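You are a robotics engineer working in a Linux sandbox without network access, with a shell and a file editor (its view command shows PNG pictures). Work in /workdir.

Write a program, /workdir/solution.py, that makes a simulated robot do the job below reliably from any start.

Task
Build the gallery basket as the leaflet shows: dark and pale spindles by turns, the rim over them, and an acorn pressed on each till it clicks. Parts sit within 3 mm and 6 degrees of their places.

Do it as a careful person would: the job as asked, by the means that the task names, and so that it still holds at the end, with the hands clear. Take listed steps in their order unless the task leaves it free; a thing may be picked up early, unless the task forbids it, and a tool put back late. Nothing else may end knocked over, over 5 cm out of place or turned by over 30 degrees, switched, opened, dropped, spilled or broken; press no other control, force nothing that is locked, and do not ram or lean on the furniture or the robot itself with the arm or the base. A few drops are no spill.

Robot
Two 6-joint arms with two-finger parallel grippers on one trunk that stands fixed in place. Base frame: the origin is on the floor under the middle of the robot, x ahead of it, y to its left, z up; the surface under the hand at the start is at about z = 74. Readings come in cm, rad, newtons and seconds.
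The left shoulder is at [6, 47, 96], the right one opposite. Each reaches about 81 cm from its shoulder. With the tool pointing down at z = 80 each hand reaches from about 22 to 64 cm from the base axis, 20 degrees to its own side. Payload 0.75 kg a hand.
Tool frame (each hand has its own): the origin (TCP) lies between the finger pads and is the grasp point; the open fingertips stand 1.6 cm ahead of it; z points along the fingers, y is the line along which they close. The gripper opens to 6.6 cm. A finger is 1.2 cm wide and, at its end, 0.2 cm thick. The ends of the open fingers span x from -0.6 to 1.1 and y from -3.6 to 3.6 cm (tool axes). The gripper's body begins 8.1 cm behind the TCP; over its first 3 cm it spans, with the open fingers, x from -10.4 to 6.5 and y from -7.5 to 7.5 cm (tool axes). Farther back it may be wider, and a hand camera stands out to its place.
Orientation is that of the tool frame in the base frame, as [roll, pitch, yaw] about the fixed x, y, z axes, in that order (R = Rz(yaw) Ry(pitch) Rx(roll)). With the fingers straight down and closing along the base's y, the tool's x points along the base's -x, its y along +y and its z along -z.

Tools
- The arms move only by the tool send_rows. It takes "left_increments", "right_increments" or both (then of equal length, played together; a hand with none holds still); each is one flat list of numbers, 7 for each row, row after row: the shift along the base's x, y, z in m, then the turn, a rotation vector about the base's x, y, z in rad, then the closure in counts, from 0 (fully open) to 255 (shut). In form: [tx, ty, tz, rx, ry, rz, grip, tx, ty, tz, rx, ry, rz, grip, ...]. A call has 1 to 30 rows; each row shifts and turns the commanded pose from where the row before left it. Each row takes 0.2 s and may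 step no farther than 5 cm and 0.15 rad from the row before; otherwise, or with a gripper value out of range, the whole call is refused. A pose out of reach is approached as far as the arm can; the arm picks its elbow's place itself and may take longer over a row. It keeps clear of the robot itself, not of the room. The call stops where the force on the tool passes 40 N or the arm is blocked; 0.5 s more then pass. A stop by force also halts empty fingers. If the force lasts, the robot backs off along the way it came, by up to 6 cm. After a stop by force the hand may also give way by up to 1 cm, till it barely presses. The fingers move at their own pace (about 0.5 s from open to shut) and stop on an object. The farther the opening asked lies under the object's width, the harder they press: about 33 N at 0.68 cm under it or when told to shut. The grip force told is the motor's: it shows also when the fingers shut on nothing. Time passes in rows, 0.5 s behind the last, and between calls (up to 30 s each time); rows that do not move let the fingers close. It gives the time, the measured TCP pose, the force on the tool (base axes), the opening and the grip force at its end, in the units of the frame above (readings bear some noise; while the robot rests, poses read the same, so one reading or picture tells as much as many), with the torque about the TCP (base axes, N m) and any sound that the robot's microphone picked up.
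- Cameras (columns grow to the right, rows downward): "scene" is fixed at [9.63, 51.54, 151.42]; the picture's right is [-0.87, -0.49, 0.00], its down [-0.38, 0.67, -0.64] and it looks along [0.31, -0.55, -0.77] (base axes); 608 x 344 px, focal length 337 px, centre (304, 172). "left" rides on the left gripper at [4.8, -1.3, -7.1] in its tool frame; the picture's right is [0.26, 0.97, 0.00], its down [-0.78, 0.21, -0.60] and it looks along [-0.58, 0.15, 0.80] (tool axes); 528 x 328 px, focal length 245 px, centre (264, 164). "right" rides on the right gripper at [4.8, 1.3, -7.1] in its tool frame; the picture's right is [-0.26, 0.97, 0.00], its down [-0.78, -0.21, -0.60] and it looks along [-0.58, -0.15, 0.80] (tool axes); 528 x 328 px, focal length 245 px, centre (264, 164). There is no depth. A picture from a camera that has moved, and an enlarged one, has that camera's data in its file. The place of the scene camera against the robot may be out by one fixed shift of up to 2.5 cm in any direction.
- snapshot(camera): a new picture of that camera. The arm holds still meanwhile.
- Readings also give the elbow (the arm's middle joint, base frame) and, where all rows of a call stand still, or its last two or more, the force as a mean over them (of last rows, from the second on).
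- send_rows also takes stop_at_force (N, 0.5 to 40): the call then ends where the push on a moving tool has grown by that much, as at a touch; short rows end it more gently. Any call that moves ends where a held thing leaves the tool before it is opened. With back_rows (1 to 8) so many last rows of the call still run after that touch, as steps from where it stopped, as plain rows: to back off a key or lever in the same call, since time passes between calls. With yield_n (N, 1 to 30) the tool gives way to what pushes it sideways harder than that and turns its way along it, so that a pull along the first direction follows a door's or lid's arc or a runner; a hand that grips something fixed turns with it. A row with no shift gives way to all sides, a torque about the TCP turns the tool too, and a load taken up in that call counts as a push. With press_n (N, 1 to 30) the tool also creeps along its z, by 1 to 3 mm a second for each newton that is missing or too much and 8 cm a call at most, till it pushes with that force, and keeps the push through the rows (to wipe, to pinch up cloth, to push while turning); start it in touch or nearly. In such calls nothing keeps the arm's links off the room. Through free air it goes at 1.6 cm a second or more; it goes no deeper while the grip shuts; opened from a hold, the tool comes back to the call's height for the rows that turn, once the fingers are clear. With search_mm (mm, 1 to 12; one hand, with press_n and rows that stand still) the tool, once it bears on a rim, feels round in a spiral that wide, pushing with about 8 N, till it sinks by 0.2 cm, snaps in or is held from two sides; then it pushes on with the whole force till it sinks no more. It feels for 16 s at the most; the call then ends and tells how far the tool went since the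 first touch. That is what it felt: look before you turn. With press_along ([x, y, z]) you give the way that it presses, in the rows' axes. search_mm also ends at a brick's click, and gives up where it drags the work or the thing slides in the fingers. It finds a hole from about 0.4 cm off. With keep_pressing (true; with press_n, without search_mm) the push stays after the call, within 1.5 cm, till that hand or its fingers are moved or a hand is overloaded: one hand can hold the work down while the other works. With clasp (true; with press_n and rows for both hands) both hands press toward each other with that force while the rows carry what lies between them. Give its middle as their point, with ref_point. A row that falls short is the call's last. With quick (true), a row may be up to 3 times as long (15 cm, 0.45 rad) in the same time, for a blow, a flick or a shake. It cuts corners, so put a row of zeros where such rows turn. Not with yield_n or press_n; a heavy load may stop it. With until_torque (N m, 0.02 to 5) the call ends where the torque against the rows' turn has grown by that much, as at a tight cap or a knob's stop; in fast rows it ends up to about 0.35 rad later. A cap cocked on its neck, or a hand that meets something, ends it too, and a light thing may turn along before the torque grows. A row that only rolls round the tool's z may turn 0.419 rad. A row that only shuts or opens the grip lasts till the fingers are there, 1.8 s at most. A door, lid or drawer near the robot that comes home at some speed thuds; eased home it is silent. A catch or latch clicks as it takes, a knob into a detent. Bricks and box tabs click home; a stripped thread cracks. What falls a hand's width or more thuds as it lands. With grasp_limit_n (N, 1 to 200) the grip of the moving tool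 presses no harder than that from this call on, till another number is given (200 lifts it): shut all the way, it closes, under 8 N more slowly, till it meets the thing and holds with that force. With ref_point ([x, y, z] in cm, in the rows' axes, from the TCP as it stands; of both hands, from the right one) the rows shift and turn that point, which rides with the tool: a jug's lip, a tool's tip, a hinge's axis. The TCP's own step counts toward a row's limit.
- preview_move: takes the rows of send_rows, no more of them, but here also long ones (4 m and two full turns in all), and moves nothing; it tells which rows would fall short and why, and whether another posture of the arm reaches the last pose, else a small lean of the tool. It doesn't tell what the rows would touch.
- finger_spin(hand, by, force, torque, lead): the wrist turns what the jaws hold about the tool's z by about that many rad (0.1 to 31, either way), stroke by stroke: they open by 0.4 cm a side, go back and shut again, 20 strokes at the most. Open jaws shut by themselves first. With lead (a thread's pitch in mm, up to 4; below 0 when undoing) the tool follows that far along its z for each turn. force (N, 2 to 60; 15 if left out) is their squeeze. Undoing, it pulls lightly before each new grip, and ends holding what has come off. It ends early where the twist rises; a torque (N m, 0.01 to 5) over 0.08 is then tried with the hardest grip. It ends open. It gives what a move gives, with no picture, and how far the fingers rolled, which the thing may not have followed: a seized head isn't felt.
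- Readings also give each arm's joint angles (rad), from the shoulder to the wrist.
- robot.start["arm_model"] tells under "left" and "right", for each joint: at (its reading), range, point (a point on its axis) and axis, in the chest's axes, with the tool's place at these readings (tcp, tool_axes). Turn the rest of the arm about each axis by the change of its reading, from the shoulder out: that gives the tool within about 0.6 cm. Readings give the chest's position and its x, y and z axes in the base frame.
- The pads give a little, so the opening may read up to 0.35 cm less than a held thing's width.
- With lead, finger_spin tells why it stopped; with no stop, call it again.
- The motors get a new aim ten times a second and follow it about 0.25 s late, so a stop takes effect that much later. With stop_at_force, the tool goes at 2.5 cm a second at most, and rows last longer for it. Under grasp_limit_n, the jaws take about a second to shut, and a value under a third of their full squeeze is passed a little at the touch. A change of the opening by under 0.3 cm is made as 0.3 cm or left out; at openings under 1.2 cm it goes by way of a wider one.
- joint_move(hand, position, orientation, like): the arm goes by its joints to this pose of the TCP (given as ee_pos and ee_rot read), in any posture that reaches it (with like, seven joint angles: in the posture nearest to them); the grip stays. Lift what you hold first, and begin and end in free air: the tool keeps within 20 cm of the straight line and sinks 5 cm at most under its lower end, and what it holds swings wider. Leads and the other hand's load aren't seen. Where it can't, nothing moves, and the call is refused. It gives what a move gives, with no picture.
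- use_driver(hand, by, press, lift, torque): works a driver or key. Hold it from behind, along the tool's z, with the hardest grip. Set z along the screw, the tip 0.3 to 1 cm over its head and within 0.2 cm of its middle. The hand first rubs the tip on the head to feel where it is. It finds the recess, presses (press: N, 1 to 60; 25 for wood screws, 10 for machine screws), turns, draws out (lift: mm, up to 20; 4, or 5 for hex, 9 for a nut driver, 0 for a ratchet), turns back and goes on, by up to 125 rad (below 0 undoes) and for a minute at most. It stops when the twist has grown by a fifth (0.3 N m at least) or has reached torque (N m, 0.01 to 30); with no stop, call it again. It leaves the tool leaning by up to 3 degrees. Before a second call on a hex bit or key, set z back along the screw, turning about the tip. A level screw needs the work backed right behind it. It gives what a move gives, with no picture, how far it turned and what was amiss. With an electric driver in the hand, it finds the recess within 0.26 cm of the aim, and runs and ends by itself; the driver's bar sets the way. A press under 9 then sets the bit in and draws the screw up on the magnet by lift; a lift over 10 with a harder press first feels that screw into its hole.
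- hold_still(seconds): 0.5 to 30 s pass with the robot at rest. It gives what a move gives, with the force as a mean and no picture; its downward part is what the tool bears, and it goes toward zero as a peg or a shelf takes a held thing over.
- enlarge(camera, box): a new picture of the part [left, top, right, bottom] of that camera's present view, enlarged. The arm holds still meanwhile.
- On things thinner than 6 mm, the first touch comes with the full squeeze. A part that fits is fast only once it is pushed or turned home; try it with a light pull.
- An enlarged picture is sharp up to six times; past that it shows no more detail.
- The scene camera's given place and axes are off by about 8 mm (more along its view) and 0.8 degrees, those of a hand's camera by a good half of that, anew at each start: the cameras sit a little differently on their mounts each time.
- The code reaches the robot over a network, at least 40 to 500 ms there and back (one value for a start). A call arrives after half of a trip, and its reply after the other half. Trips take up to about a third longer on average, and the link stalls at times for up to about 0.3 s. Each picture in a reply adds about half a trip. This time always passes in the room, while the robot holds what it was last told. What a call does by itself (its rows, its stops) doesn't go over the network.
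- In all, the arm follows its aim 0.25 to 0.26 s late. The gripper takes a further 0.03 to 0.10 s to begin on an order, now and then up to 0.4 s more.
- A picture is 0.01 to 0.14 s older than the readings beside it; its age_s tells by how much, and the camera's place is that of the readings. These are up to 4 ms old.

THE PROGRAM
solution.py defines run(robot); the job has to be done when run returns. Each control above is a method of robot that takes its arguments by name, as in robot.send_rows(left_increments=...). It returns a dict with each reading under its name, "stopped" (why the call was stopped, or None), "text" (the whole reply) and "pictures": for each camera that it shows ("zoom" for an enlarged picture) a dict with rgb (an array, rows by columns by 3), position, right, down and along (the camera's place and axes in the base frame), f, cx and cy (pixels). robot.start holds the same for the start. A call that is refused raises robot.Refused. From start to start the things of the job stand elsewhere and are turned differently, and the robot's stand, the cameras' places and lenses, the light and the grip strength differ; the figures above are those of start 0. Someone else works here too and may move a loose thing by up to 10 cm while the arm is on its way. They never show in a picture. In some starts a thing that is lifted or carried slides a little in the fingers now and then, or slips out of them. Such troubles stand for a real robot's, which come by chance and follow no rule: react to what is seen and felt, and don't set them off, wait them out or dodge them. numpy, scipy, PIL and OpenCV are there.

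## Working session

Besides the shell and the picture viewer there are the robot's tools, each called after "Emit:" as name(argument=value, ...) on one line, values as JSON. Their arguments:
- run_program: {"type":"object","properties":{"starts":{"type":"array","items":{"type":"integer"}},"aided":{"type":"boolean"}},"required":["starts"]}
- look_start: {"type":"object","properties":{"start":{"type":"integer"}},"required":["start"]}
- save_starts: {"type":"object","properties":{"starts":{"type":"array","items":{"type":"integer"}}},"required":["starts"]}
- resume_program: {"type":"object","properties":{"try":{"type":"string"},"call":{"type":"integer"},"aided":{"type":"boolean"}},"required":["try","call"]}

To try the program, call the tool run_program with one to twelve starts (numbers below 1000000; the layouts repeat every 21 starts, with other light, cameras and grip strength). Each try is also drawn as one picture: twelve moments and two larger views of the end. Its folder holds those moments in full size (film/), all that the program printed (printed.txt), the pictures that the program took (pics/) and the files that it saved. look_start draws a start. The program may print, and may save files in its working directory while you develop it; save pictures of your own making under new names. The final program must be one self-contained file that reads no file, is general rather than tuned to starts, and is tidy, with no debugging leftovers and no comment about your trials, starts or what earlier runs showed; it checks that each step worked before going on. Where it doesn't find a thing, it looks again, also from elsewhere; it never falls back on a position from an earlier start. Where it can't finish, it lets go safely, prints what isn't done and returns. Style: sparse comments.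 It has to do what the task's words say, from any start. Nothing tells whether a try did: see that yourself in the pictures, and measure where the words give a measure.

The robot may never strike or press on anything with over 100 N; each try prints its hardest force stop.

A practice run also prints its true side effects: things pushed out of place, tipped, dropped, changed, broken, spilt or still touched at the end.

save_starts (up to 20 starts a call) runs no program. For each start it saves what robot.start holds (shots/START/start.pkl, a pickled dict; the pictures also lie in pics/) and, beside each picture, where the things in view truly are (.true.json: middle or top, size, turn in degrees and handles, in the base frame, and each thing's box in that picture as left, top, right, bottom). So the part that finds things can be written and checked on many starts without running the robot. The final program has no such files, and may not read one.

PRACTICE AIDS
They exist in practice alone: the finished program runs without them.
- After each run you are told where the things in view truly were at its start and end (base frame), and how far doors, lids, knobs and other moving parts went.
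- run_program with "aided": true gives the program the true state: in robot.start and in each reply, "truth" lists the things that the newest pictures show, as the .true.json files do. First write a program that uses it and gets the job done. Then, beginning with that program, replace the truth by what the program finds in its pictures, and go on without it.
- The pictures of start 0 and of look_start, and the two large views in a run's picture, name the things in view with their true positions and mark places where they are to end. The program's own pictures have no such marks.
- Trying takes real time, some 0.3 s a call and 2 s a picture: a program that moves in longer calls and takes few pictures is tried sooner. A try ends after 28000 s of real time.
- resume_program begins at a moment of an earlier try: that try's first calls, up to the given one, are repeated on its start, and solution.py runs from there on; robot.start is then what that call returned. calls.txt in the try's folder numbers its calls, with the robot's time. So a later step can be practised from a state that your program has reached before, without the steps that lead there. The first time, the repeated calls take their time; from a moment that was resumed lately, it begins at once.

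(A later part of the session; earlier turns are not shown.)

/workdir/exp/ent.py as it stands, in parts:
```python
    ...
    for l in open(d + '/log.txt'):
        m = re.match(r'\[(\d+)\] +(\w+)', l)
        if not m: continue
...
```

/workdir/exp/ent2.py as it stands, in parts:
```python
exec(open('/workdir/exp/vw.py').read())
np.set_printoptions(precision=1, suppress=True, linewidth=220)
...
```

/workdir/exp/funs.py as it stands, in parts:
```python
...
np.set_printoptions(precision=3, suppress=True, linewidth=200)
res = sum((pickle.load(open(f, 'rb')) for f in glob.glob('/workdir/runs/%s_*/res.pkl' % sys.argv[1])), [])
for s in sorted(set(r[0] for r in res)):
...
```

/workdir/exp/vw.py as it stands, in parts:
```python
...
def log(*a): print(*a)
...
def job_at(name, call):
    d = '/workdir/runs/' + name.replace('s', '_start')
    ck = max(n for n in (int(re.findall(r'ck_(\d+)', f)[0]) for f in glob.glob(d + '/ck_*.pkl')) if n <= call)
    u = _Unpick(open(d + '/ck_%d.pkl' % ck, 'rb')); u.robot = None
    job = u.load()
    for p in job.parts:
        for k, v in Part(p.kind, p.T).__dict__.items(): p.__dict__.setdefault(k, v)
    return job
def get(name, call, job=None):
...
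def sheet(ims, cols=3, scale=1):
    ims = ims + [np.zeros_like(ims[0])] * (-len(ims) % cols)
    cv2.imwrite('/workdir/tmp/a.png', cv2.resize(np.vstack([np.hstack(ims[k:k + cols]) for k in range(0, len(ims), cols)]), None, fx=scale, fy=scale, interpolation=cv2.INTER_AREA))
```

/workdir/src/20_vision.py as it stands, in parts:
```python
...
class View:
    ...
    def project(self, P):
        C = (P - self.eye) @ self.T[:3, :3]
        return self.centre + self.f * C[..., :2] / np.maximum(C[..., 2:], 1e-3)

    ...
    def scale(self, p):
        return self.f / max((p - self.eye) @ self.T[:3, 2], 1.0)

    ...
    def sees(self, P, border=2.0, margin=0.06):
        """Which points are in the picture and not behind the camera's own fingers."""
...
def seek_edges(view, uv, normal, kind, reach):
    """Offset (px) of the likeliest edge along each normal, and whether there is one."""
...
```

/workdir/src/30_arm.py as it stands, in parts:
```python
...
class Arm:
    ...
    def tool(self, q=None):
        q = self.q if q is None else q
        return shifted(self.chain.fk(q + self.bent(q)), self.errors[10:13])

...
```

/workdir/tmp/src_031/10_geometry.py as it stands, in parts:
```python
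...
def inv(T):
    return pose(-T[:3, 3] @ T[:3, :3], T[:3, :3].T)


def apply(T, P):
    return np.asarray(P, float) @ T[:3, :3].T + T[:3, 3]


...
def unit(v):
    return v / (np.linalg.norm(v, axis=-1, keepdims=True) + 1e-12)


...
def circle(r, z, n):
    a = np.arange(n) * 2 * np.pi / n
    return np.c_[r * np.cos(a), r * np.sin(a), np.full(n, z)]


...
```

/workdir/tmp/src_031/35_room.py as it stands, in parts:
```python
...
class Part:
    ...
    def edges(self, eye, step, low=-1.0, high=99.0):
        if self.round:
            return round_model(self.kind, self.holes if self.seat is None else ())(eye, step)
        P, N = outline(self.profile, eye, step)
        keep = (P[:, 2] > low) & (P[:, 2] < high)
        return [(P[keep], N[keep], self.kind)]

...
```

View /workdir/tmp/a.png

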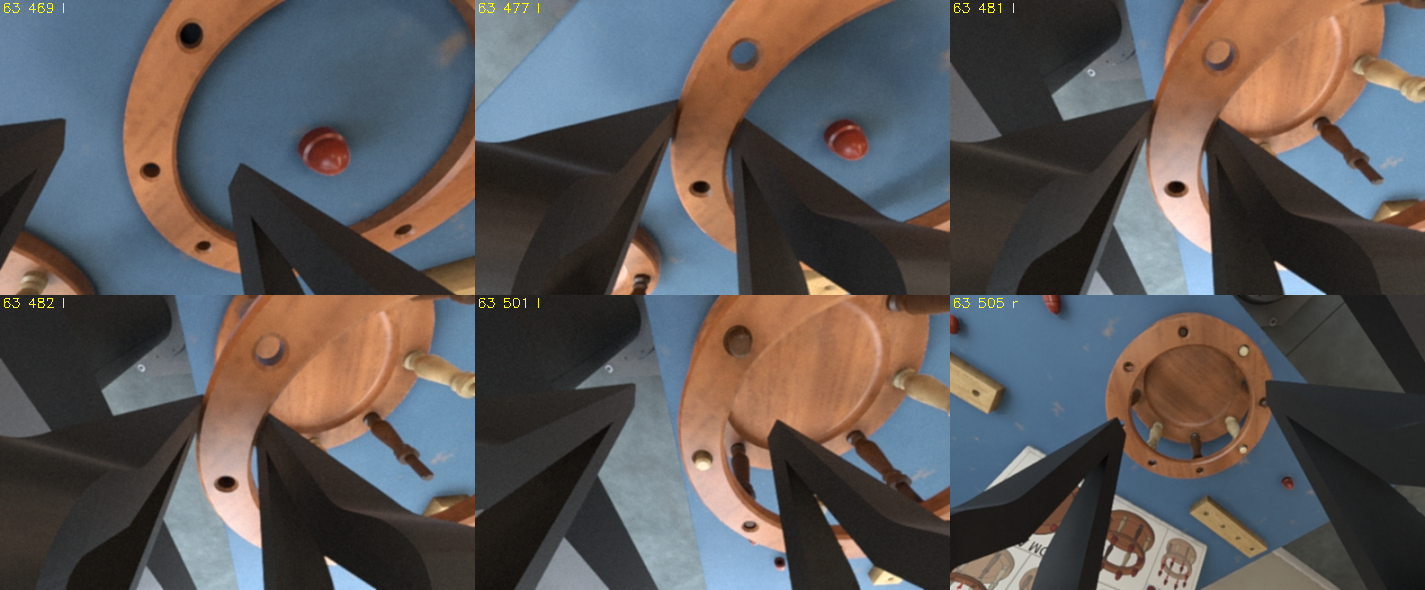

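```bash
cd /workdir; for d in runs/03[0-3]_*; do echo "$d $(awk '/plan rim/{f=1} f&&/(in hand|seated|check rim|missed|wiggled|SETBACK)/{print} /check rim/{n++} /plan acorn/&&f{exit}' $d/log.txt | head -14 | sed -e 's/  */ /g' -e 's/^\[[0-9]*\]//' -e 's/ in hand \[\([^]]*\)\] shares \[\([^ ]*\).*/ H(\1|\2)/' -e 's/ check rim .*share/ C/' -e 's/ lower.*wiggled/W/' -e 's/\(seated [-0-9]*\.[0-9][0-9]\)[0-9]*/\1/' | tr '\n' ';' | cut -c1-330)"; done | sed -e 's/runs\///' -e 's/-0\. /0 /g' -e 's/0\. /0 /g'
```

```text
030_start54  H(-0.03 -0.1 0.07 0 -0.01 0.01|0.91]); H(-0.17 0.05 -0.02 -0.01 0.04 0.01|0.43); seated -0.01; C 0.41 n 106;
030_start55 
030_start56  H( 0.02 -0.08 0.02 0 0 -0.01|0.96]); H(-0.15 0.06 -0.04 -0.01 0.03 0.01|0.45); seated -0.02; C 0.41 n 114;
030_start57  H( 0 0.02 -0.01 0.01 0 0.01|0.88]); H(0.05 0 0.01 0 0 0.01|0.68); seated -0.00; C 0.66 n 140;
030_start58  SETBACK the left arm did not get through: stopped in row 6 (left hand): the held thing left the tool; the commanded pose is now the measured one; SETBACK the rim part slipped out of the fingers; H(-0.11 0.04 -0.09 0.01 0 0 |0.95]); H(-0.01 0.01 0.07 -0.01 0 0 |0.79]); seated -0.01; C 0.67 n 145;
030_start59  H( 0.08 0.05 -0.06 0.01 -0.01 0.01|0.94]); H( 0.01 -0.01 -0.09 0.01 0.01 0 |0.73); seated -0.20; C 0.71 n 144;
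030_start60  H( 0.06 0.05 0 0.01 -0.01 0.01|0.89]); H( 0.02 0 0.04 0 0 0 |0.71); seated 0.04; C 0.67 n 135;
030_start61  H(-0.01 0.08 0.07 0 0 0.01|0.9]); H( 0.02 -0.02 -0.13 0.01 0.01 0 |0.74); seated 0.01; C 0.68 n 154;
030_start62  H(-0.01 0.05 0 0.01 -0.01 0 |0.95]); H(-0.01 0 0.1 -0.01 -0.01 0 |0.73); seated -0.09; C 0.65 n 129;
030_start66  H( 0.06 -0.04 0.03 0 0 0 |0.93]); H( 0.01 0 0.01 0 0 0 |0.52); seated -0.02; C 0.51 n 160;
030_start67  H(-0.03 0.03 0.02 0.01 0 0.01|0.9]); H( 0.01 0.01 0.03 0 0 0 |0.71); seated -0.08; C 0.63 n 136;
030_start72  H(0 -0.07 0.01 0 -0.01 -0.01|0.96]); H(-0.02 0.01 0.03 0 0 0 |0.51); seated -0.03; C 0.45 n 121;
031_start12  H(-0.05 -0.06 0.01 0 0 0 |0.95]); H(-0.16 0.06 0.02 0 0.02 0.01|0.58); seated 0.42; SETBACK the rim part does not go all the way down; H( 0.12 -0.01 -0.32 -0.03 -0.04 -0.02|0.65);W; missed; H(-0.02 -0.01 0.17 0.02 -0.1 0 |0.58); seated -0.05; C 0.53 n 173;
031_start13  H( 0.06 0.04 0.01 0 0 0.01|0.9]); H( 0.23 -0.1 -0.21 0.02 0.05 0.04|0.73); seated 0.77; SETBACK the rim part does not go all the way down; H( 0.12 0 -0.36 0.05 0.2 0.01|0.71);W; missed; H( 0.56 -0.16 0.05 -0.02 0.18 0.02|0.65);W; missed; H( 0.21 0.04 0.25 -0.02 0.07 -0.01|0.67);W; missed; H( 0.64 0.24 0.78 -0.05 0.07 0.06|0
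031_start14 
031_start15 
031_start16  H( 0.08 0.05 -0.07 0.02 0 0.01|0.97]); H(0 0 -0.04 0 0.01 0 |0.75]);W; missed; H( 0.17 -0.01 -0.02 0.01 0.03 0.02|0.74); seated 0.07; C 0.72 n 137;
031_start55  H( 0.2 -0.08 0.04 0 0 -0.03|0.98]); H(-0.03 0.01 0.02 0 -0.01 0 |0.52); seated -0.00; C 0.44 n 126;
031_start57  SETBACK the rim part is not where it was; H(-0.05 0.02 -0.02 0.01 -0.01 0 |0.92]); H( 0 0 0.04 0 0 0 |0.71); seated -0.08; C 0.66 n 140;
031_start58  H(-0.03 0.04 -0.07 0.01 0 0 |0.94]); H( 0.02 0.01 0.03 0 0 0 |0.76]); seated -0.02; C 0.70 n 150;
031_start62  H( 0 0.05 -0.01 0.01 0 0 |0.94]); H(-0.02 -0.01 -0.02 0 0 0 |0.77]); seated 0.03; C 0.70 n 143;
031_start66 
031_start67  H(-0.03 0.04 0 0.01 0 0 |0.9]); H(-0.02 0 0 0 0 0 |0.7); seated -0.03; C 0.63 n 139;
031_start72  H( 0.06 -0.06 0.02 0 0 -0.02|0.98]); H(-0.03 0.01 0.04 0 -0.01 0 |0.48); seated -0.08; C 0.49 n 121;
032_start0 
032_start1 
032_start2 
032_start3 
032_start4 
032_start5 
033_start14  H(-0.03 -0.06 -0.03 0 -0.01 -0.01|0.92]); H(-0.11 0.04 -0.07 0 0.04 0.01|0.4); seated 0.71; SETBACK the rim part does not go all the way down; H( 0.11 0 0.02 0.01 0.11 -0.01|0.41); seated 1.38; SETBACK the rim part does not go all the way down; H( 0.24 -0.05 -0.15 -0.02 0.07 -0.02|0.38); seated 0.00; C 0.52 n 145;
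033_start15  H( 0.06 0.01 -0.06 0.02 -0.01 0.01|0.91]); H( 0.02 0.01 0.15 -0.01 -0.01 0 |0.68); seated -0.17; C 0.71 n 147;
033_start63  H( 0.01 -0.07 0.06 0 0 0 |0.96]); H(-0.16 0.02 0.27 0.02 0 0.01|0.36); seated 0.05; C 0.25 n 68; C 0.21 n 64; SETBACK the rim part did not stay in its place; SETBACK the rim is not to be seen; SETBACK the rim is not to be seen; SETBACK the rim is not to be seen; SETBACK the rim is not to be seen; SETBACK the rim is not to
033_start64  H( 0.01 -0.07 0.02 0 0 -0.01|0.95]); H(-0.14 0.04 0.12 0 -0.02 0.01|0.5); seated -0.19; C 0.47 n 120;
033_start65  H(-0.03 0.02 -0.06 0.02 -0.01 0 |0.89]); H( 0 0.01 0.1 -0.01 -0.01 0 |0.69); seated 0.06; C 0.63 n 123;
033_start66  H(-0.01 -0.03 0.01 0 -0.01 0 |0.91]); H(0 0.01 0.03 0 -0.01 0 |0.53); seated 0.03; C 0.50 n 133;
033_start68  H( 0.04 -0.06 0.03 0 0 -0.01|0.99]); H( 0.02 0 0.02 0 0 0 |0.66); seated 0.09; C 0.46 n 115;
033_start69  H(-0.07 -0.02 0.01 0 0 0 |0.91]); H(-0.15 0.05 0.04 0 0.02 0.01|0.5);W; missed; H( 0.1 0.01 -0.08 -0.01 0.03 -0.01|0.44);W; missed; H( 0.03 0.01 -0.19 -0.02 0.03 0 |0.47);W; missed; H(-0.02 0 0.13 0.01 0.01 0 |0.46);W; seated 1.15; SETBACK the rim part does not go all the way down;
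033_start70  H( 0.06 -0.09 0.01 0 0 -0.02|0.94]); H( 0.29 -0.04 0.3 0.02 0.02 -0.05|0.41); seated 0.15; C 0.51 n 131;
033_start71  H(-0.21 0.09 -0.03 0.01 0 -0.02|0.93]); H(-0.02 0.02 0.13 -0.01 0 0 |0.53); seated 0.11; C 0.66 n 145;
033_start73  H(-0.04 -0.02 0.03 0 0 0 |0.92]); H(-0.18 0.05 0.04 0 0.02 0.02|0.47); seated -0.18; C 0.40 n 115;
033_start74  H( 0.18 -0.07 -0.05 0 0 -0.03|0.96]); H( 0.25 -0.04 0.23 0.02 0.02 -0.04|0.63); seated 0.01; C 0.57 n 158;
```

```bash
cd /workdir; cat src/20_vision.py
```

```text
# Turned parts as (radius, height) outlines, from the foot up.

DISH = np.array([(0, 0), (8.95, 0), (9.2, 0.25), (9.2, 1.55), (8.95, 1.8), (0, 1.8)])
RIM = np.array([(6.75, 0), (8.75, 0), (8.95, 0.2), (8.95, 1.0), (8.75, 1.2), (6.75, 1.2), (6.55, 1.0), (6.55, 0.2),
                (6.75, 0), (8.75, 0)])
ACORN = np.array([(0, 0), (0.8, 0), (0.94, 0.16), (0.94, 0.91), (0.82, 1.0), (0.84, 1.31), (0.7, 1.72), (0.55, 2.0),
                  (0.2, 2.25), (0, 2.39)])
SPINDLE = np.array([(0, 0), (0.27, 0), (0.39, 0.12), (0.39, 1.1), (0.74, 1.1), (0.74, 1.52), (0.52, 1.72), (0.66, 1.92),
                    (0.57, 2.27), (0.8, 2.85), (0.85, 3.12), (0.75, 4.11), (0.6, 5.21), (0.49, 6.0), (0.67, 6.41),
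                    (0.58, 6.72), (0.74, 6.91), (0.74, 7.33), (0.39, 7.4), (0.39, 9.38), (0.27, 9.5), (0, 9.5)])
TABLE_TONE = np.array([-0.295, -0.19, 4.8])
HOLES = circle(HOLE_CIRCLE, 0.0, 8)

# Cross-sections of a finger: height along the tool, x from, x to, y from, y to (y beyond the jaw's opening).
FINGER = np.array([(1.6, -0.3, 0.85, 0.0, 0.3), (-4.6, -2.6, 2.4, 0.55, 2.5), (-6.6, -2.8, 2.6, 0.65, 2.7)])

# Kinds of edge: colour mix that falls outward across it (None: any change), colour inside, colour outside.
EDGES = {"wood": ((1, 0, -1), "wood", None), "hole": ((-1, 0, 0), None, "wood"),
         "acorn": (None, "reddish", None), "pale": (None, "creamy", None), "dark": (None, "dim", None)}


def above(x, level, soft):
    return np.clip(0.5 + (x - level) / (2 * soft), 0, 1)


def tones(rgb):
    """Red against green, green against blue, and lightness."""
    return np.log(rgb + 4.0) @ np.array([[1, 0, 1 / 3], [-1, 1, 1 / 3], [0, -1, 1 / 3]])


def likeness(name, tone):
    a, b, light = np.moveaxis(tone, -1, 0)
    if name == "table":
        return above(-a - b, 0.25, 0.1)
    if name == "finger":
        return above(-light, -4.3, 0.15) * above(-abs(a + b), -0.3, 0.08)
    if name == "paper":
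        return above(light, 4.9, 0.1) * above(-abs(a), -0.1, 0.04) * above(-abs(b), -0.13, 0.04)
    if name == "pale":
        return above(b, 0.2, 0.04) * above(b - a, 0.07, 0.04) * above(-a, -0.3, 0.04) * above(light, 4.1, 0.2)
    if name == "creamy":
        return above(b, 0.1, 0.04) * above(b - a, 0.06, 0.04) * above(light, 4.1, 0.2)
    if name == "dim":
        return above(a + b, 0.0, 0.1) * above(-light - 0.6 * (a + b), -4.97, 0.08)
    if name == "reddish":
        return above(a - b, 0.1, 0.08) * above(a, 0.08, 0.08)
    red = above(a - b, 0.27, 0.08) * above(a, 0.33, 0.08)
    if name == "wood":
        return above(a, 0.21, 0.05) * above(b, 0.15, 0.05) * (1 - red)
    if name == "dark":
        return above(a, 0.17, 0.05) * above(b, 0.1, 0.05) * above(-light, -4.5, 0.15) * (1 - red)
    return red


class View:
    """A picture with its camera's pose and colour cast."""

    def __init__(self, picture, T, tool=None, opening=0.0, cast=0.0):
        self.rgb = np.ascontiguousarray(picture["rgb"], np.uint8)
        self.f, self.centre = picture["f"], np.array([picture["cx"], picture["cy"]]) - 0.5
        self.size = np.array(self.rgb.shape[1::-1])
        self.T, self.tool, self.opening, self.cast = T, tool, opening, cast

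    @property
    def eye(self):
        return self.T[:3, 3]

    def project(self, P):
        C = (P - self.eye) @ self.T[:3, :3]
        return self.centre + self.f * C[..., :2] / np.maximum(C[..., 2:], 1e-3)

    def on_level(self, uv, z):
        uv = np.asarray(uv, float)
        d = np.concatenate([(uv - self.centre) / self.f, np.ones(uv.shape[:-1] + (1,))], -1) @ self.T[:3, :3].T
        return self.eye + d * (z - self.eye[2]) / np.minimum(d[..., 2:], -1e-3)

    def scale(self, p):
        return self.f / max((p - self.eye) @ self.T[:3, 2], 1.0)

    def sample(self, uv):
        flat = np.clip(uv.reshape(-1, 2), -5, 5000).astype(np.float32)
        grid = np.resize(flat, (len(flat) // 1024 + 1, 1024, 2))
        out = cv2.remap(self.rgb, grid, None, cv2.INTER_LINEAR, borderMode=cv2.BORDER_REPLICATE)
        return out.reshape(-1, 3)[:len(flat)].reshape(uv.shape[:-1] + (3,)).astype(np.float32)

    def shows(self, name, rgb):
        return likeness(name, tones(rgb) - self.cast)

    def colour(self, name, P):
        return self.shows(name, self.sample(self.project(P)))

    def sees(self, P, border=2.0, margin=0.06):
        """Which points are in the picture and not behind the camera's own fingers."""
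        uv = self.project(P)
        seen = ((uv > border) & (uv < self.size - 1 - border)).all(-1)
        if self.tool is None or not seen.any():
            return seen
        back = inv(self.tool)
        eye, ends = apply(back, self.eye), apply(back, P[seen])
        clear = np.ones(len(ends), bool)
        for side in (1, -1):
            start, ray = eye * (1, side, 1) - Y * self.opening / 2, (ends - eye) * (1, side, 1)
            for normals, offsets in FINGER_SOLIDS:
                slope = ray @ normals.T
                cross = (offsets + margin - normals @ start) / np.where(abs(slope) < 1e-9, 1e-9, slope)
                enter = np.where(slope < 0, cross, 0).max(1)
                clear &= enter >= np.where(slope >= 0, cross, 0.985).min(1)
        seen[seen] = clear
        return seen


def finger_solids():
    solids = []
    for a, b in zip(FINGER, FINGER[1:]):
        normals, offsets = [UP, -UP], [a[0], -b[0]]
        for column, axis, sign in ((1, X, -1), (2, X, 1), (3, Y, -1), (4, Y, 1)):
            n = unit(sign * (axis - UP * (b[column] - a[column]) / (b[0] - a[0])))
            normals.append(n)
            offsets.append(n @ (axis * a[column] + UP * a[0]))
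        solids.append((np.array(normals), np.array(offsets)))
    return solids


FINGER_SOLIDS = finger_solids()


def outline(profile, eye, step):
    """Points and outward normals on the contour of a turned part, in its own frame."""
    rho, phi = np.hypot(eye[0], eye[1]) + 1e-6, heading(eye)
    d = np.diff(profile, axis=0)
    length = np.hypot(*d.T)
    n = np.c_[d[:, 1], -d[:, 0]] / length[:, None]
    level = profile[:-1, 0] * n[:, 0] - n[:, 1] * (eye[2] - profile[:-1, 1])
    rows = []
    for i, (r, z) in enumerate(profile[:-1]):
        if abs(level[i]) < abs(n[i, 0]) * rho:
            count = max(1, round(length[i] / step))
            along = profile[i] + d[i] * ((np.arange(count) + 0.5) / count)[:, None]
            rows.append(np.c_[along, np.tile(np.r_[np.arccos(level[i] / (n[i, 0] * rho)), n[i]], (count, 1))])
        if i and n[i - 1, 0] * n[i, 1] > n[i - 1, 1] * n[i, 0]:
            count = max(2, round(np.pi * r / step))
            a = (np.arange(count) + 0.5) * np.pi / count
            a = a[(n[i, 0] * rho * np.cos(a) > level[i]) != (n[i - 1, 0] * rho * np.cos(a) > level[i - 1])]
            e = unit(np.c_[np.full(len(a), eye[2] - z), r - rho * np.cos(a)])
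            rows.append(np.c_[np.tile((r, z), (len(a), 1)), a, e * np.sign(e @ (n[i] + n[i - 1]))[:, None]])
    r, z, a, nr, nz = np.tile(np.vstack(rows), (2, 1)).T
    a = phi + a * np.repeat([1, -1], len(a) // 2)
    P, N = np.c_[r * np.cos(a), r * np.sin(a), z], np.c_[nr * np.cos(a), nr * np.sin(a), nz]
    if profile[0, 0] > 0:
        return P, N
    heights = np.arange(0.02, profile[-1, 1], 0.06)
    rise = np.where(abs(z - eye[2]) < 1e-6, 1e-6, z - eye[2])
    passing = eye[:2] + (P - eye)[:, None, :2] * ((heights - eye[2]) / rise[:, None])[..., None]
    free = (np.linalg.norm(passing, axis=2) > np.interp(heights, profile[:, 1], profile[:, 0]) - 0.015).all(1)
    return P[free], N[free]


def bores(eye, top, radius, chamfer, which):
    """The visible edge of the dark part of chamfered holes."""
    out = circle(1.0, 0.0, 14)
    centres = np.repeat(HOLES[list(which)], len(out), 0) + UP * top
    out = np.tile(out, (len(which), 1))
    P = centres + out * radius - UP * chamfer
    ray = eye - P
    covered = np.linalg.norm(out * radius + ray * (1, 1, 0) * chamfer / np.maximum(ray[:, 2:], 0.1), axis=1) > radius + chamfer
    N = unit(np.cross(ray, np.cross(UP, out)))
    return P[~covered], (N * np.sign((N * out).sum(1))[:, None])[~covered]


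def past_rim(eye, P):
    """Which points the rim does not hide, all in its own frame."""
    radii = [gap(eye + (P - eye) * (z - eye[2]) / (P[:, 2:] - eye[2]), (0, 0)) for z in (0, RIM_TOP)]
    return (np.max(radii, 0) < RIM_IN - 0.15) | (np.min(radii, 0) > RIM_OUT + 0.15)


def round_model(kind, holes=range(8)):
    profile, bore = (DISH, (DISH_TOP, 0.39, 0.11)) if kind == "dish" else (RIM, (RIM_TOP, 0.42, 0.15))
    return lambda eye, step: [outline(profile, eye, step) + ("wood",)] + (
        [bores(eye, *bore, holes) + ("hole",)] if len(holes) else [])


def seek_edges(view, uv, normal, kind, reach):
    """Offset (px) of the likeliest edge along each normal, and whether there is one."""
    mix, inside, outside = EDGES[kind]
    s = np.arange(-np.ceil(reach) - 3, np.ceil(reach) + 3.1, 0.5)
    line = uv[:, None] + normal[:, None] * s[:, None]
    side = normal[:, None, ::-1] * (0.8, -0.8)
    rgb = sum(view.sample(line + k * side) for k in (-1, 0, 1)) / 3
    fall = rgb[:, 3:-7] - rgb[:, 7:-3]
    fall = np.linalg.norm(fall, axis=2) if mix is None else fall @ np.array(mix, np.float32)
    score = fall * np.exp(-0.5 * (s[5:-5] / (1.2 * reach)) ** 2)
    if inside:
        share = view.shows(inside, rgb)
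        score = score * np.maximum(share[:, :-10], share[:, 2:-8])
    score = score * (view.shows(outside, rgb[:, 10:]) if outside else 1 - 0.85 * share[:, 10:])
    peak = np.zeros(fall.shape, bool)
    peak[:, 1:-1] = (fall[:, 1:-1] >= fall[:, :-2]) & (fall[:, 1:-1] > fall[:, 2:])
    rows, best = np.arange(len(uv)), np.clip((score * peak).argmax(1), 1, fall.shape[1] - 2)
    a, b, c = (fall[rows, best + k] for k in (-1, 0, 1))
    offset = s[best + 5] + 0.25 * np.clip((a - c) / np.minimum(a - 2 * b + c, -1e-6), -1, 1)
    return offset, (score * peak)[rows, best] > 7


class Fit:
    """A pose fitted to edges in some views. Spread is the doubt about the first guess, in the given axes."""

    def __init__(self, views, model, T, spread, reach, axes=np.eye(3)):
        self.T, guess = T, T
        # The seventh unknown is how far blur swells all outlines, in pixels.
        prior = np.eye(7)
        prior[:6, :6] = np.kron(np.eye(2), axes.T) / np.array(spread, float)[:, None]
        finest = max(view.scale(T[:3, 3]) for view in views)
        reaches = [2.5, 2.5]
        while reaches[0] < reach * finest:
            reaches.insert(0, min(reaches[0] * 1.7, reach * finest))
        self.share, self.count, self.doubt = 0.0, 0, np.eye(6)
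        for pixels in reaches:
            J, miss, tried = self.measure(views, model, pixels, finest)
            if len(miss) < 6:
                return
            step, pull = np.zeros(7), prior @ np.r_[between(self.T, guess), 0]
            for soft in (1.0, 0.5, 0.3, 0.2, 0.2, 0.2):
                weight = 1 / (1 + ((miss - J @ step) / (soft * pixels)) ** 2) ** 2 / (0.4 * pixels) ** 2
                information = J.T @ (J * weight[:, None]) + prior.T @ prior
                step = np.linalg.solve(information, J.T @ (weight * miss) + prior.T @ pull)
            self.T = nudge(self.T, step[:6])
        self.doubt = np.linalg.inv(information)[:6, :6]
        self.count = int((abs(miss - J @ step) < 1.0).sum())
        self.share = self.count / tried
        self.swell = step[6]  #dev

    def doubt_at(self, point):
        """The level doubt (cm) about a point that rides along."""
        carry = np.c_[np.eye(3), np.cross(np.eye(3), point - self.T[:3, 3]).T][:2]
        return np.sqrt(np.trace(carry @ self.doubt @ carry.T))

    def measure(self, views, model, pixels, finest):
        rows, misses, tried = [np.zeros((0, 6))], [np.zeros(0)], 1
        for view in views:
            scale = view.scale(self.T[:3, 3])
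            for P, N, kind in model(apply(inv(self.T), view.eye), 3.0 / scale):
                P, N = apply(self.T, P), N @ self.T[:3, :3].T
                seen = view.sees(P, border=4.0)
                if not seen.any():
                    continue
                P, N = P[seen], N[seen]
                flat = (N @ view.T[:3, :3])[:, :2]
                reach = max(2.5, pixels * scale / finest)
                if kind == "hole":
                    reach = min(reach, 0.35 * scale + 1)
                offset, found = seek_edges(view, view.project(P), unit(flat), kind, reach)
                gain = view.f / ((P - view.eye) @ view.T[:3, 2]) / np.linalg.norm(flat, axis=1)
                rows.append((np.c_[N, np.cross(P - self.T[:3, 3], N)] * gain[:, None])[found])
                misses.append(offset[found])
                tried += len(P)
        misses = np.concatenate(misses)
        return np.c_[np.vstack(rows), np.ones(len(misses))], misses, tried


def table_grid(step, height=0.0):
    x, y = np.meshgrid(np.arange(14, 86, step), np.arange(-66, 66, step), indexing="ij")
    return np.stack([x, y, np.full(x.shape, TABLE + height)], -1)


def spot_round(view, kind):
    """Rough place of the dish or the rim lying on the table, and how well it matches."""
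    grid = table_grid(0.5, 1.2)
    seen = view.sees(grid) & (gap(grid, view.eye) < 2.5 * (view.eye[2] - TABLE))
    wood, table = (view.colour(name, grid) * seen for name in ("wood", "table"))
    r = np.hypot(*np.mgrid[-13:13.1:0.5, -13:13.1:0.5])
    zones = ((r > 6.8) & (r < 8.8), (r < 5.8), (r > 10.2) & (r < 12.2))
    wanted = (wood - table, wood - table if kind == "dish" else table - wood, table - wood)
    score = np.min([cv2.filter2D(image.astype(np.float32), -1, (zone / zone.sum()).astype(np.float32))
                    for image, zone in zip(wanted, zones)], 0)
    best = np.unravel_index(ndimage.uniform_filter(score, 3).argmax(), score.shape)
    return on_table(*grid[best][:2]), score[best]


def fit_round(view, kind, T, shift, lean):
    """Fits the dish or the rim from a rough guess, finding its turn from its holes."""
    spread = [shift] * 3 + [lean, lean, 1e-3]
    T = Fit([view], round_model(kind, ()), T, spread, min(shift * 1.5, 2.0)).T
    turns = np.radians(np.arange(-22.5, 22.5, 0.75))
    top = (DISH_TOP if kind == "dish" else RIM_TOP) - 0.15
    P = np.array([apply(T, HOLES @ rot(UP * turn).T + UP * top) for turn in turns])
    red, seen = view.sample(view.project(P))[..., 0], view.sees(P)
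    shade = ((red - np.median(red, 0)) * seen).sum(1)
    return Fit([view], round_model(kind), T @ pose(R=rot(UP * turns[shade.argmin()])), spread[:5] + [0.05], 0.3)


def columns(views, kind, grid):
    """How well an upright spindle would stand out from its background at each place of the grid."""
    total, count = np.zeros(grid.shape[:-1]), np.zeros(grid.shape[:-1])
    for view in views:
        side = 1.4 * unit(np.cross(grid - view.eye, UP))
        for height in (4, 5.5, 7, 8.2, 9.5):
            P = grid + UP * height
            seen = view.sees(P, margin=0.2)
            total += seen * view.colour(kind, P) * (1 - (view.colour(kind, P + side) + view.colour(kind, P - side)) / 2)
            count += seen
    return total / (count + 1)


def peaks(score, grid, apart, least):
    found = []
    for i in np.argsort(-score, None)[:(score > least).sum()]:
        p = grid.reshape(-1, 3)[i]
        if all(gap(p, other) > apart for other, _ in found):
            found.append((p, score.flat[i]))
    return found


def consensus(views, name, grid):
    """The share of views in which each point shows this colour."""
    seen = np.array([view.sees(grid, margin=0.3) for view in views])
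    return (seen * [view.colour(name, grid) for view in views]).sum(0) / (seen.sum(0) + 0.5)


def find_rack(views, kind, others=()):
    """The feet of four spindles of one colour that stand in a row, away from the other feet."""
    grid = table_grid(0.5)[16:-16, 24:-16]
    score = columns(views, kind, grid)
    for foot in others:
        score[gap(grid, foot) < 7] = 0
    steps = np.arange(4)[:, None] * 5.0
    rows = np.array([p + steps * toward(a) for p, _ in peaks(score, grid, 3.0, 0.15)[:6] for a in np.arange(0, 6.28, 0.02)])
    if len(rows):
        votes = ndimage.map_coordinates(score, (2 * (rows - grid[0, 0])).T[:2], order=1)
        best = (votes.sum(0) + votes.min(0)).argmax()
        log('rack', kind, votes[:, best], rows[best][[0, 3], :2].ravel())
        if np.sort(votes[:, best])[1] > 0.2:
            return rows[best]
    raise Trouble("the rack of %s spindles is not to be seen" % kind)


def find_acorns(views):
    grid = table_grid(0.4, 0.9)
    return peaks(ndimage.uniform_filter(consensus(views, "acorn", grid), 3), grid, 2.0, 0.4)


def find_standing(views, kind):
    grid = table_grid(0.5)
    return [pose(p + UP * (RACK_TOP - TENON)) for p, _ in peaks(columns(views, kind, grid), grid, 3.0, 0.45)]


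def find_fallen(views, kind, level):
    """Poses of spindles that lie on their side at this level, with either end as the foot."""
    grid = table_grid(0.25, level + 0.8)
    colour = consensus(views, kind, grid).astype(np.float32)
    x, y = np.mgrid[-7:7.1:0.25, -7:7.1:0.25]
    yaws, scores = np.arange(0, np.pi, np.pi / 24), []
    for yaw in yaws:
        u, v = x * np.cos(yaw) + y * np.sin(yaw), y * np.cos(yaw) - x * np.sin(yaw)
        zones = [(abs(u - mid) < 1.4) & (abs(v) < 0.35) for mid in (-2.8, 0, 2.8)] + [
            (abs(u) < 4) & (abs(v - side) < 0.3) for side in (-1.7, 1.7)] + [(abs(abs(u) - 6.2) < 0.6) & (abs(v) < 0.35)]
        means = [cv2.filter2D(colour, -1, (zone / zone.sum()).astype(np.float32)) for zone in zones]
        scores.append((np.min(means[:3], 0) + np.mean(means[:3], 0)) / 2 - np.max(means[3:], 0))
    best = yaws[np.argmax(scores, 0)]
    return [lying(p, best.flat[gap(grid, p).argmin()], SPINDLE[-1, 1] / 2) for p, _ in peaks(np.max(scores, 0), grid, 5.0, 0.3)]
```

```bash
cd /workdir; cat exp/vw.py; cat exp/dev.py | head -120; cat src/10_geometry.py | sed -n 1,60p
```

```text
import sys, glob, pickle, os, re
os.chdir('/workdir/tmp')
exec(compile(''.join(open(f).read() for f in sorted(glob.glob('/workdir/src/*.py')) + ['/workdir/exp/dev.py']), 'src', 'exec'))
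def log(*a): print(*a)
_C = {}
def recs(name):
    d = '/workdir/runs/' + name.replace('s', '_start')
    if d not in _C: _C.clear(); _C[d] = pickle.load(open(d + '/rec.pkl', 'rb'))
    return (d,) + _C[d]
def job_at(name, call):
    d = '/workdir/runs/' + name.replace('s', '_start')
    ck = max(n for n in (int(re.findall(r'ck_(\d+)', f)[0]) for f in glob.glob(d + '/ck_*.pkl')) if n <= call)
    u = _Unpick(open(d + '/ck_%d.pkl' % ck, 'rb')); u.robot = None
    job = u.load()
    for p in job.parts:
        for k, v in Part(p.kind, p.T).__dict__.items(): p.__dict__.setdefault(k, v)
    return job
def get(name, call, job=None):
    d, start, rec, base = recs(name)
    job = job or job_at(name, call)
    i = call - base - 1
    while not rec[i][2]['pictures']: i -= 1
    side = rec[i][1]['camera']; arm = getattr(job, side)
    p = dict(list(rec[i][2]['pictures'].values())[0]); p['rgb'] = cv2.imdecode(p['rgb'], 1)
    while rec[i][0] != 'send_rows' or side + '_increments' not in rec[i][1]: i -= 1
    arm.reply = rec[i][2]; ja = arm.reply[side + '_joint angles']
    arm.q = arm.chain.ik(read_pose(arm.reply, side), np.array([0, 0, 0, ja[4], 0, ja[6]]) * -arm.sign)
    view = View(p, arm.tool() @ arm.true_mount(), arm.tool(), arm.opening, np.median(arm.casts or [np.zeros(3)], 0))
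    view.arm, view.q = arm, arm.q
    return job, view
def draw(view, part, T, text=''):
    im = view.rgb[..., ::-1].copy()
    for P, N, k in part.edges(apply(inv(T), view.eye), 3 / view.scale(T[:3, 3])):
        P = apply(T, P)
        for uv in view.project(P[view.sees(P)]): cv2.circle(im, tuple(np.round(uv).astype(int)), 0, (0, 255, 0))
    cv2.putText(im, text, (2, 12), 0, 0.45, (0, 255, 255))
    return cv2.resize(im, (528, 328))
def sheet(ims, cols=3, scale=1):
    ims = ims + [np.zeros_like(ims[0])] * (-len(ims) % cols)
    cv2.imwrite('/workdir/tmp/a.png', cv2.resize(np.vstack([np.hstack(ims[k:k + cols]) for k in range(0, len(ims), cols)]), None, fx=scale, fy=scale, interpolation=cv2.INTER_AREA))


import pickle as _pickle, os as _os, time as _time, copy as _copy
np.set_printoptions(precision=2, suppress=True, linewidth=220)
_LOG = open('log.txt', 'w', buffering=1)
def log(*a): print('[%d]' % (_BASE[0] + len(_REC)), *a, file=_LOG)
_REC = []
class Recorder:
    def __init__(self, robot):
        self._r = robot; self.start = robot.start; self.Refused = robot.Refused; self.truth = robot.start.get('truth')
    def __getattr__(self, name):
        def call(**kw):
            if len(_REC) > 2400: raise OverflowError('call cap')
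            r = getattr(self._r, name)(**kw)
            slim = {k: v for k, v in r.items() if k != 'pictures'}
            slim['pictures'] = {c: {k: (cv2.imencode('.png', v)[1] if k == 'rgb' else v) for k, v in p.items()} for c, p in r.get('pictures', {}).items()}
            _REC.append((name, kw, slim)); self.truth = r.get('truth', self.truth)
            if r.get('stopped'): log('STOP', r['stopped'])
            for k, v in r.items():
                if not (k.startswith(('left_', 'right_', 'chest', 'left joints', 'right joints')) or k in ('time', 'text', 'pictures', 'stopped', 'taken', 'truth') or 'times;' in k or k.startswith('stop')): log('SOUND', k, v)
            return r
        return call
def save_rec(robot): _pickle.dump((robot.start, _REC, _BASE[0]), open('rec.pkl', 'wb'))

class _Pick(_pickle.Pickler):
    def persistent_id(self, o):
        if isinstance(o, type) and o.__name__ in globals() and globals()[o.__name__] is o and o.__module__ == __name__: return o.__name__
        if isinstance(o, Recorder): return '@robot'
class _Unpick(_pickle.Unpickler):
    def persistent_load(self, i): return self.robot if i == '@robot' else globals()[i]
_BASE = [0]
RUN, CK, STEPS = None, 0, 999
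def prepare(robot, job):
    if RUN:
        job = restore(robot, RUN, CK)
        job.robot = robot
        job.__dict__.setdefault('surveys', 1)
        job.__dict__.setdefault('astray', None)
        for a in job.arms: a.__dict__.setdefault("clicks", 0); a.__dict__.setdefault("knocks", 0)
        job.right.clicks += job.unclicked() * ("clicked" in job.right.__dict__)
        for p in job.parts:
            for k, v in Part(p.kind, p.T).__dict__.items(): p.__dict__.setdefault(k, v)
    _JOB[:] = [robot, job]
    return job
_JOB = []
_run = run
def run(robot):
    import traceback
    if RUN: Job.__init__ = lambda self, robot: None
    try: _run(robot)
    except Exception as e:
        log(traceback.format_exc()); print('CRASH', repr(e))
    finally:
        save_rec(_JOB[0]); _pickle.dump([a.errors for a in _JOB[1].arms], open('errors.pkl', 'wb'))
        print('seated', [len(_JOB[1].seated(k)) for k, _ in ORDER], 'unclicked', _JOB[1].unclicked(), 'setbacks', open('log.txt').read().count('SETBACK'))
def checkpoint(job):
    global STEPS
    STEPS -= 1; tag = 't=%.0f' % max(a.reply['time'] for a in job.arms)
    n = _BASE[0] + len(_REC)
    with open('ck_%d.pkl' % n, 'wb') as f: _Pick(f).dump(job)
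    log('checkpoint', n, tag)
    return STEPS <= 0
def restore(robot, run, n):
    u = _Unpick(open(_os.path.join('/workdir/runs', run, 'ck_%d.pkl' % n), 'rb')); u.robot = robot
    _BASE[0] = n
    return u.load()
"""Builds the gallery basket with two soft arms and their hand cameras. Lengths are in cm."""
import cv2
import numpy as np
from scipy import ndimage
from scipy.spatial.transform import Rotation

TABLE = 74.0
X, Y, UP = np.eye(3)

DISH_TOP, DISH_R, DISH_FLOOR, RECESS_R, HOLE_CIRCLE = 1.8, 9.2, 0.9, 6.55, 7.75
RIM_TOP, RIM_IN, RIM_OUT = 1.2, 6.55, 8.95
RACK_TOP, TENON, COLLAR, PEG = 2.0, 1.1, 7.4, 2.1
TIP = np.array([0.25, 0.0, 1.6])


class Trouble(Exception):
    """A step did not work out."""


# Poses are 4 x 4 matrices; a twist is a shift followed by a rotation vector.

def rot(v):
    return cv2.Rodrigues(np.array(v, float))[0]


def rotvec(R):
    return Rotation.from_matrix(R).as_rotvec()


def pose(p=(0, 0, 0), R=np.eye(3)):
    T = np.eye(4)
    T[:3, :3], T[:3, 3] = R, p
    return T


def inv(T):
    return pose(-T[:3, 3] @ T[:3, :3], T[:3, :3].T)


def apply(T, P):
    return np.asarray(P, float) @ T[:3, :3].T + T[:3, 3]


def nudge(T, twist):
    return pose(T[:3, 3] + twist[:3], rot(twist[3:]) @ T[:3, :3])


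def between(A, B):
    return np.r_[B[:3, 3] - A[:3, 3], rotvec(B[:3, :3] @ A[:3, :3].T)]


def shifted(T, d):
    return pose(T[:3, 3] + d, T[:3, :3])


def on_table(x, y, yaw=0.0, height=0.0):
    return pose((x, y, TABLE + height), rot(UP * yaw))


def lying(point, yaw, height, droop=0.0):
```

```bash
cd /workdir; cat > exp/rimfit.py <<'EOF'
exec(open('/workdir/exp/vw.py').read())
def cases(runs):
    out=[]
    for d in sorted(sum([glob.glob('/workdir/runs/%s_*'%r) for r in runs],[])):
        L=open(d+'/log.txt').read().split('\n'); on=False; hs=[]; ck=[]
        for l in L:
            if 'plan rim' in l and not on: on=True
            if on and 'in hand' in l: hs.append(int(re.findall(r'\[(\d+)\]',l)[0]))
            if on and 'check rim' in l: ck.append(int(re.findall(r'\[(\d+)\]',l)[0]))
            if on and 'plan acorn' in l: break
        if len(hs)>1: out.append((d.split('/')[-1].replace('_start','s'),hs,ck))
    return out
def marks(view, part, T, reach=2.5):
    im = cv2.resize(view.rgb[..., ::-1], None, fx=2, fy=2, interpolation=cv2.INTER_CUBIC)
    for P, N, k in part.edges(apply(inv(T), view.eye), 3 / view.scale(T[:3, 3])):
        P, N = apply(T, P), N @ T[:3,:3].T
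        s = view.sees(P, border=4.0)
        if not s.any(): continue
        P, N = P[s], N[s]; n = unit((N @ view.T[:3,:3])[:, :2]); uv = view.project(P)
        off, found = seek_edges(view, uv, n, k, reach)
        for p, o, f, nn in zip(uv, off, found, n):
            cv2.circle(im, tuple(np.round(2*p+.5).astype(int)), 1, (0,255,0) if f and abs(o)<1.3 else (0,255,255) if f else (255,0,255), -1)
    return im
EOF
cat > tmp/t.py <<'EOF'
exec(open('/workdir/exp/rimfit.py').read())
ims=[]
for name,hs,ck in cases(['033']):
    if name[4:] in ('63','14','70','69'):
        job=job_at(name,hs[1]); arm=[a for a in job.arms if a.load][0]; hold=arm.hold.copy()
        job,view=get(name,hs[1],job)
        ims.append(marks(view,job.rim,arm.tool()@hold))
sheet(ims,2,0.75)
EOF
python3 tmp/t.py
```

```text
(no output)
```

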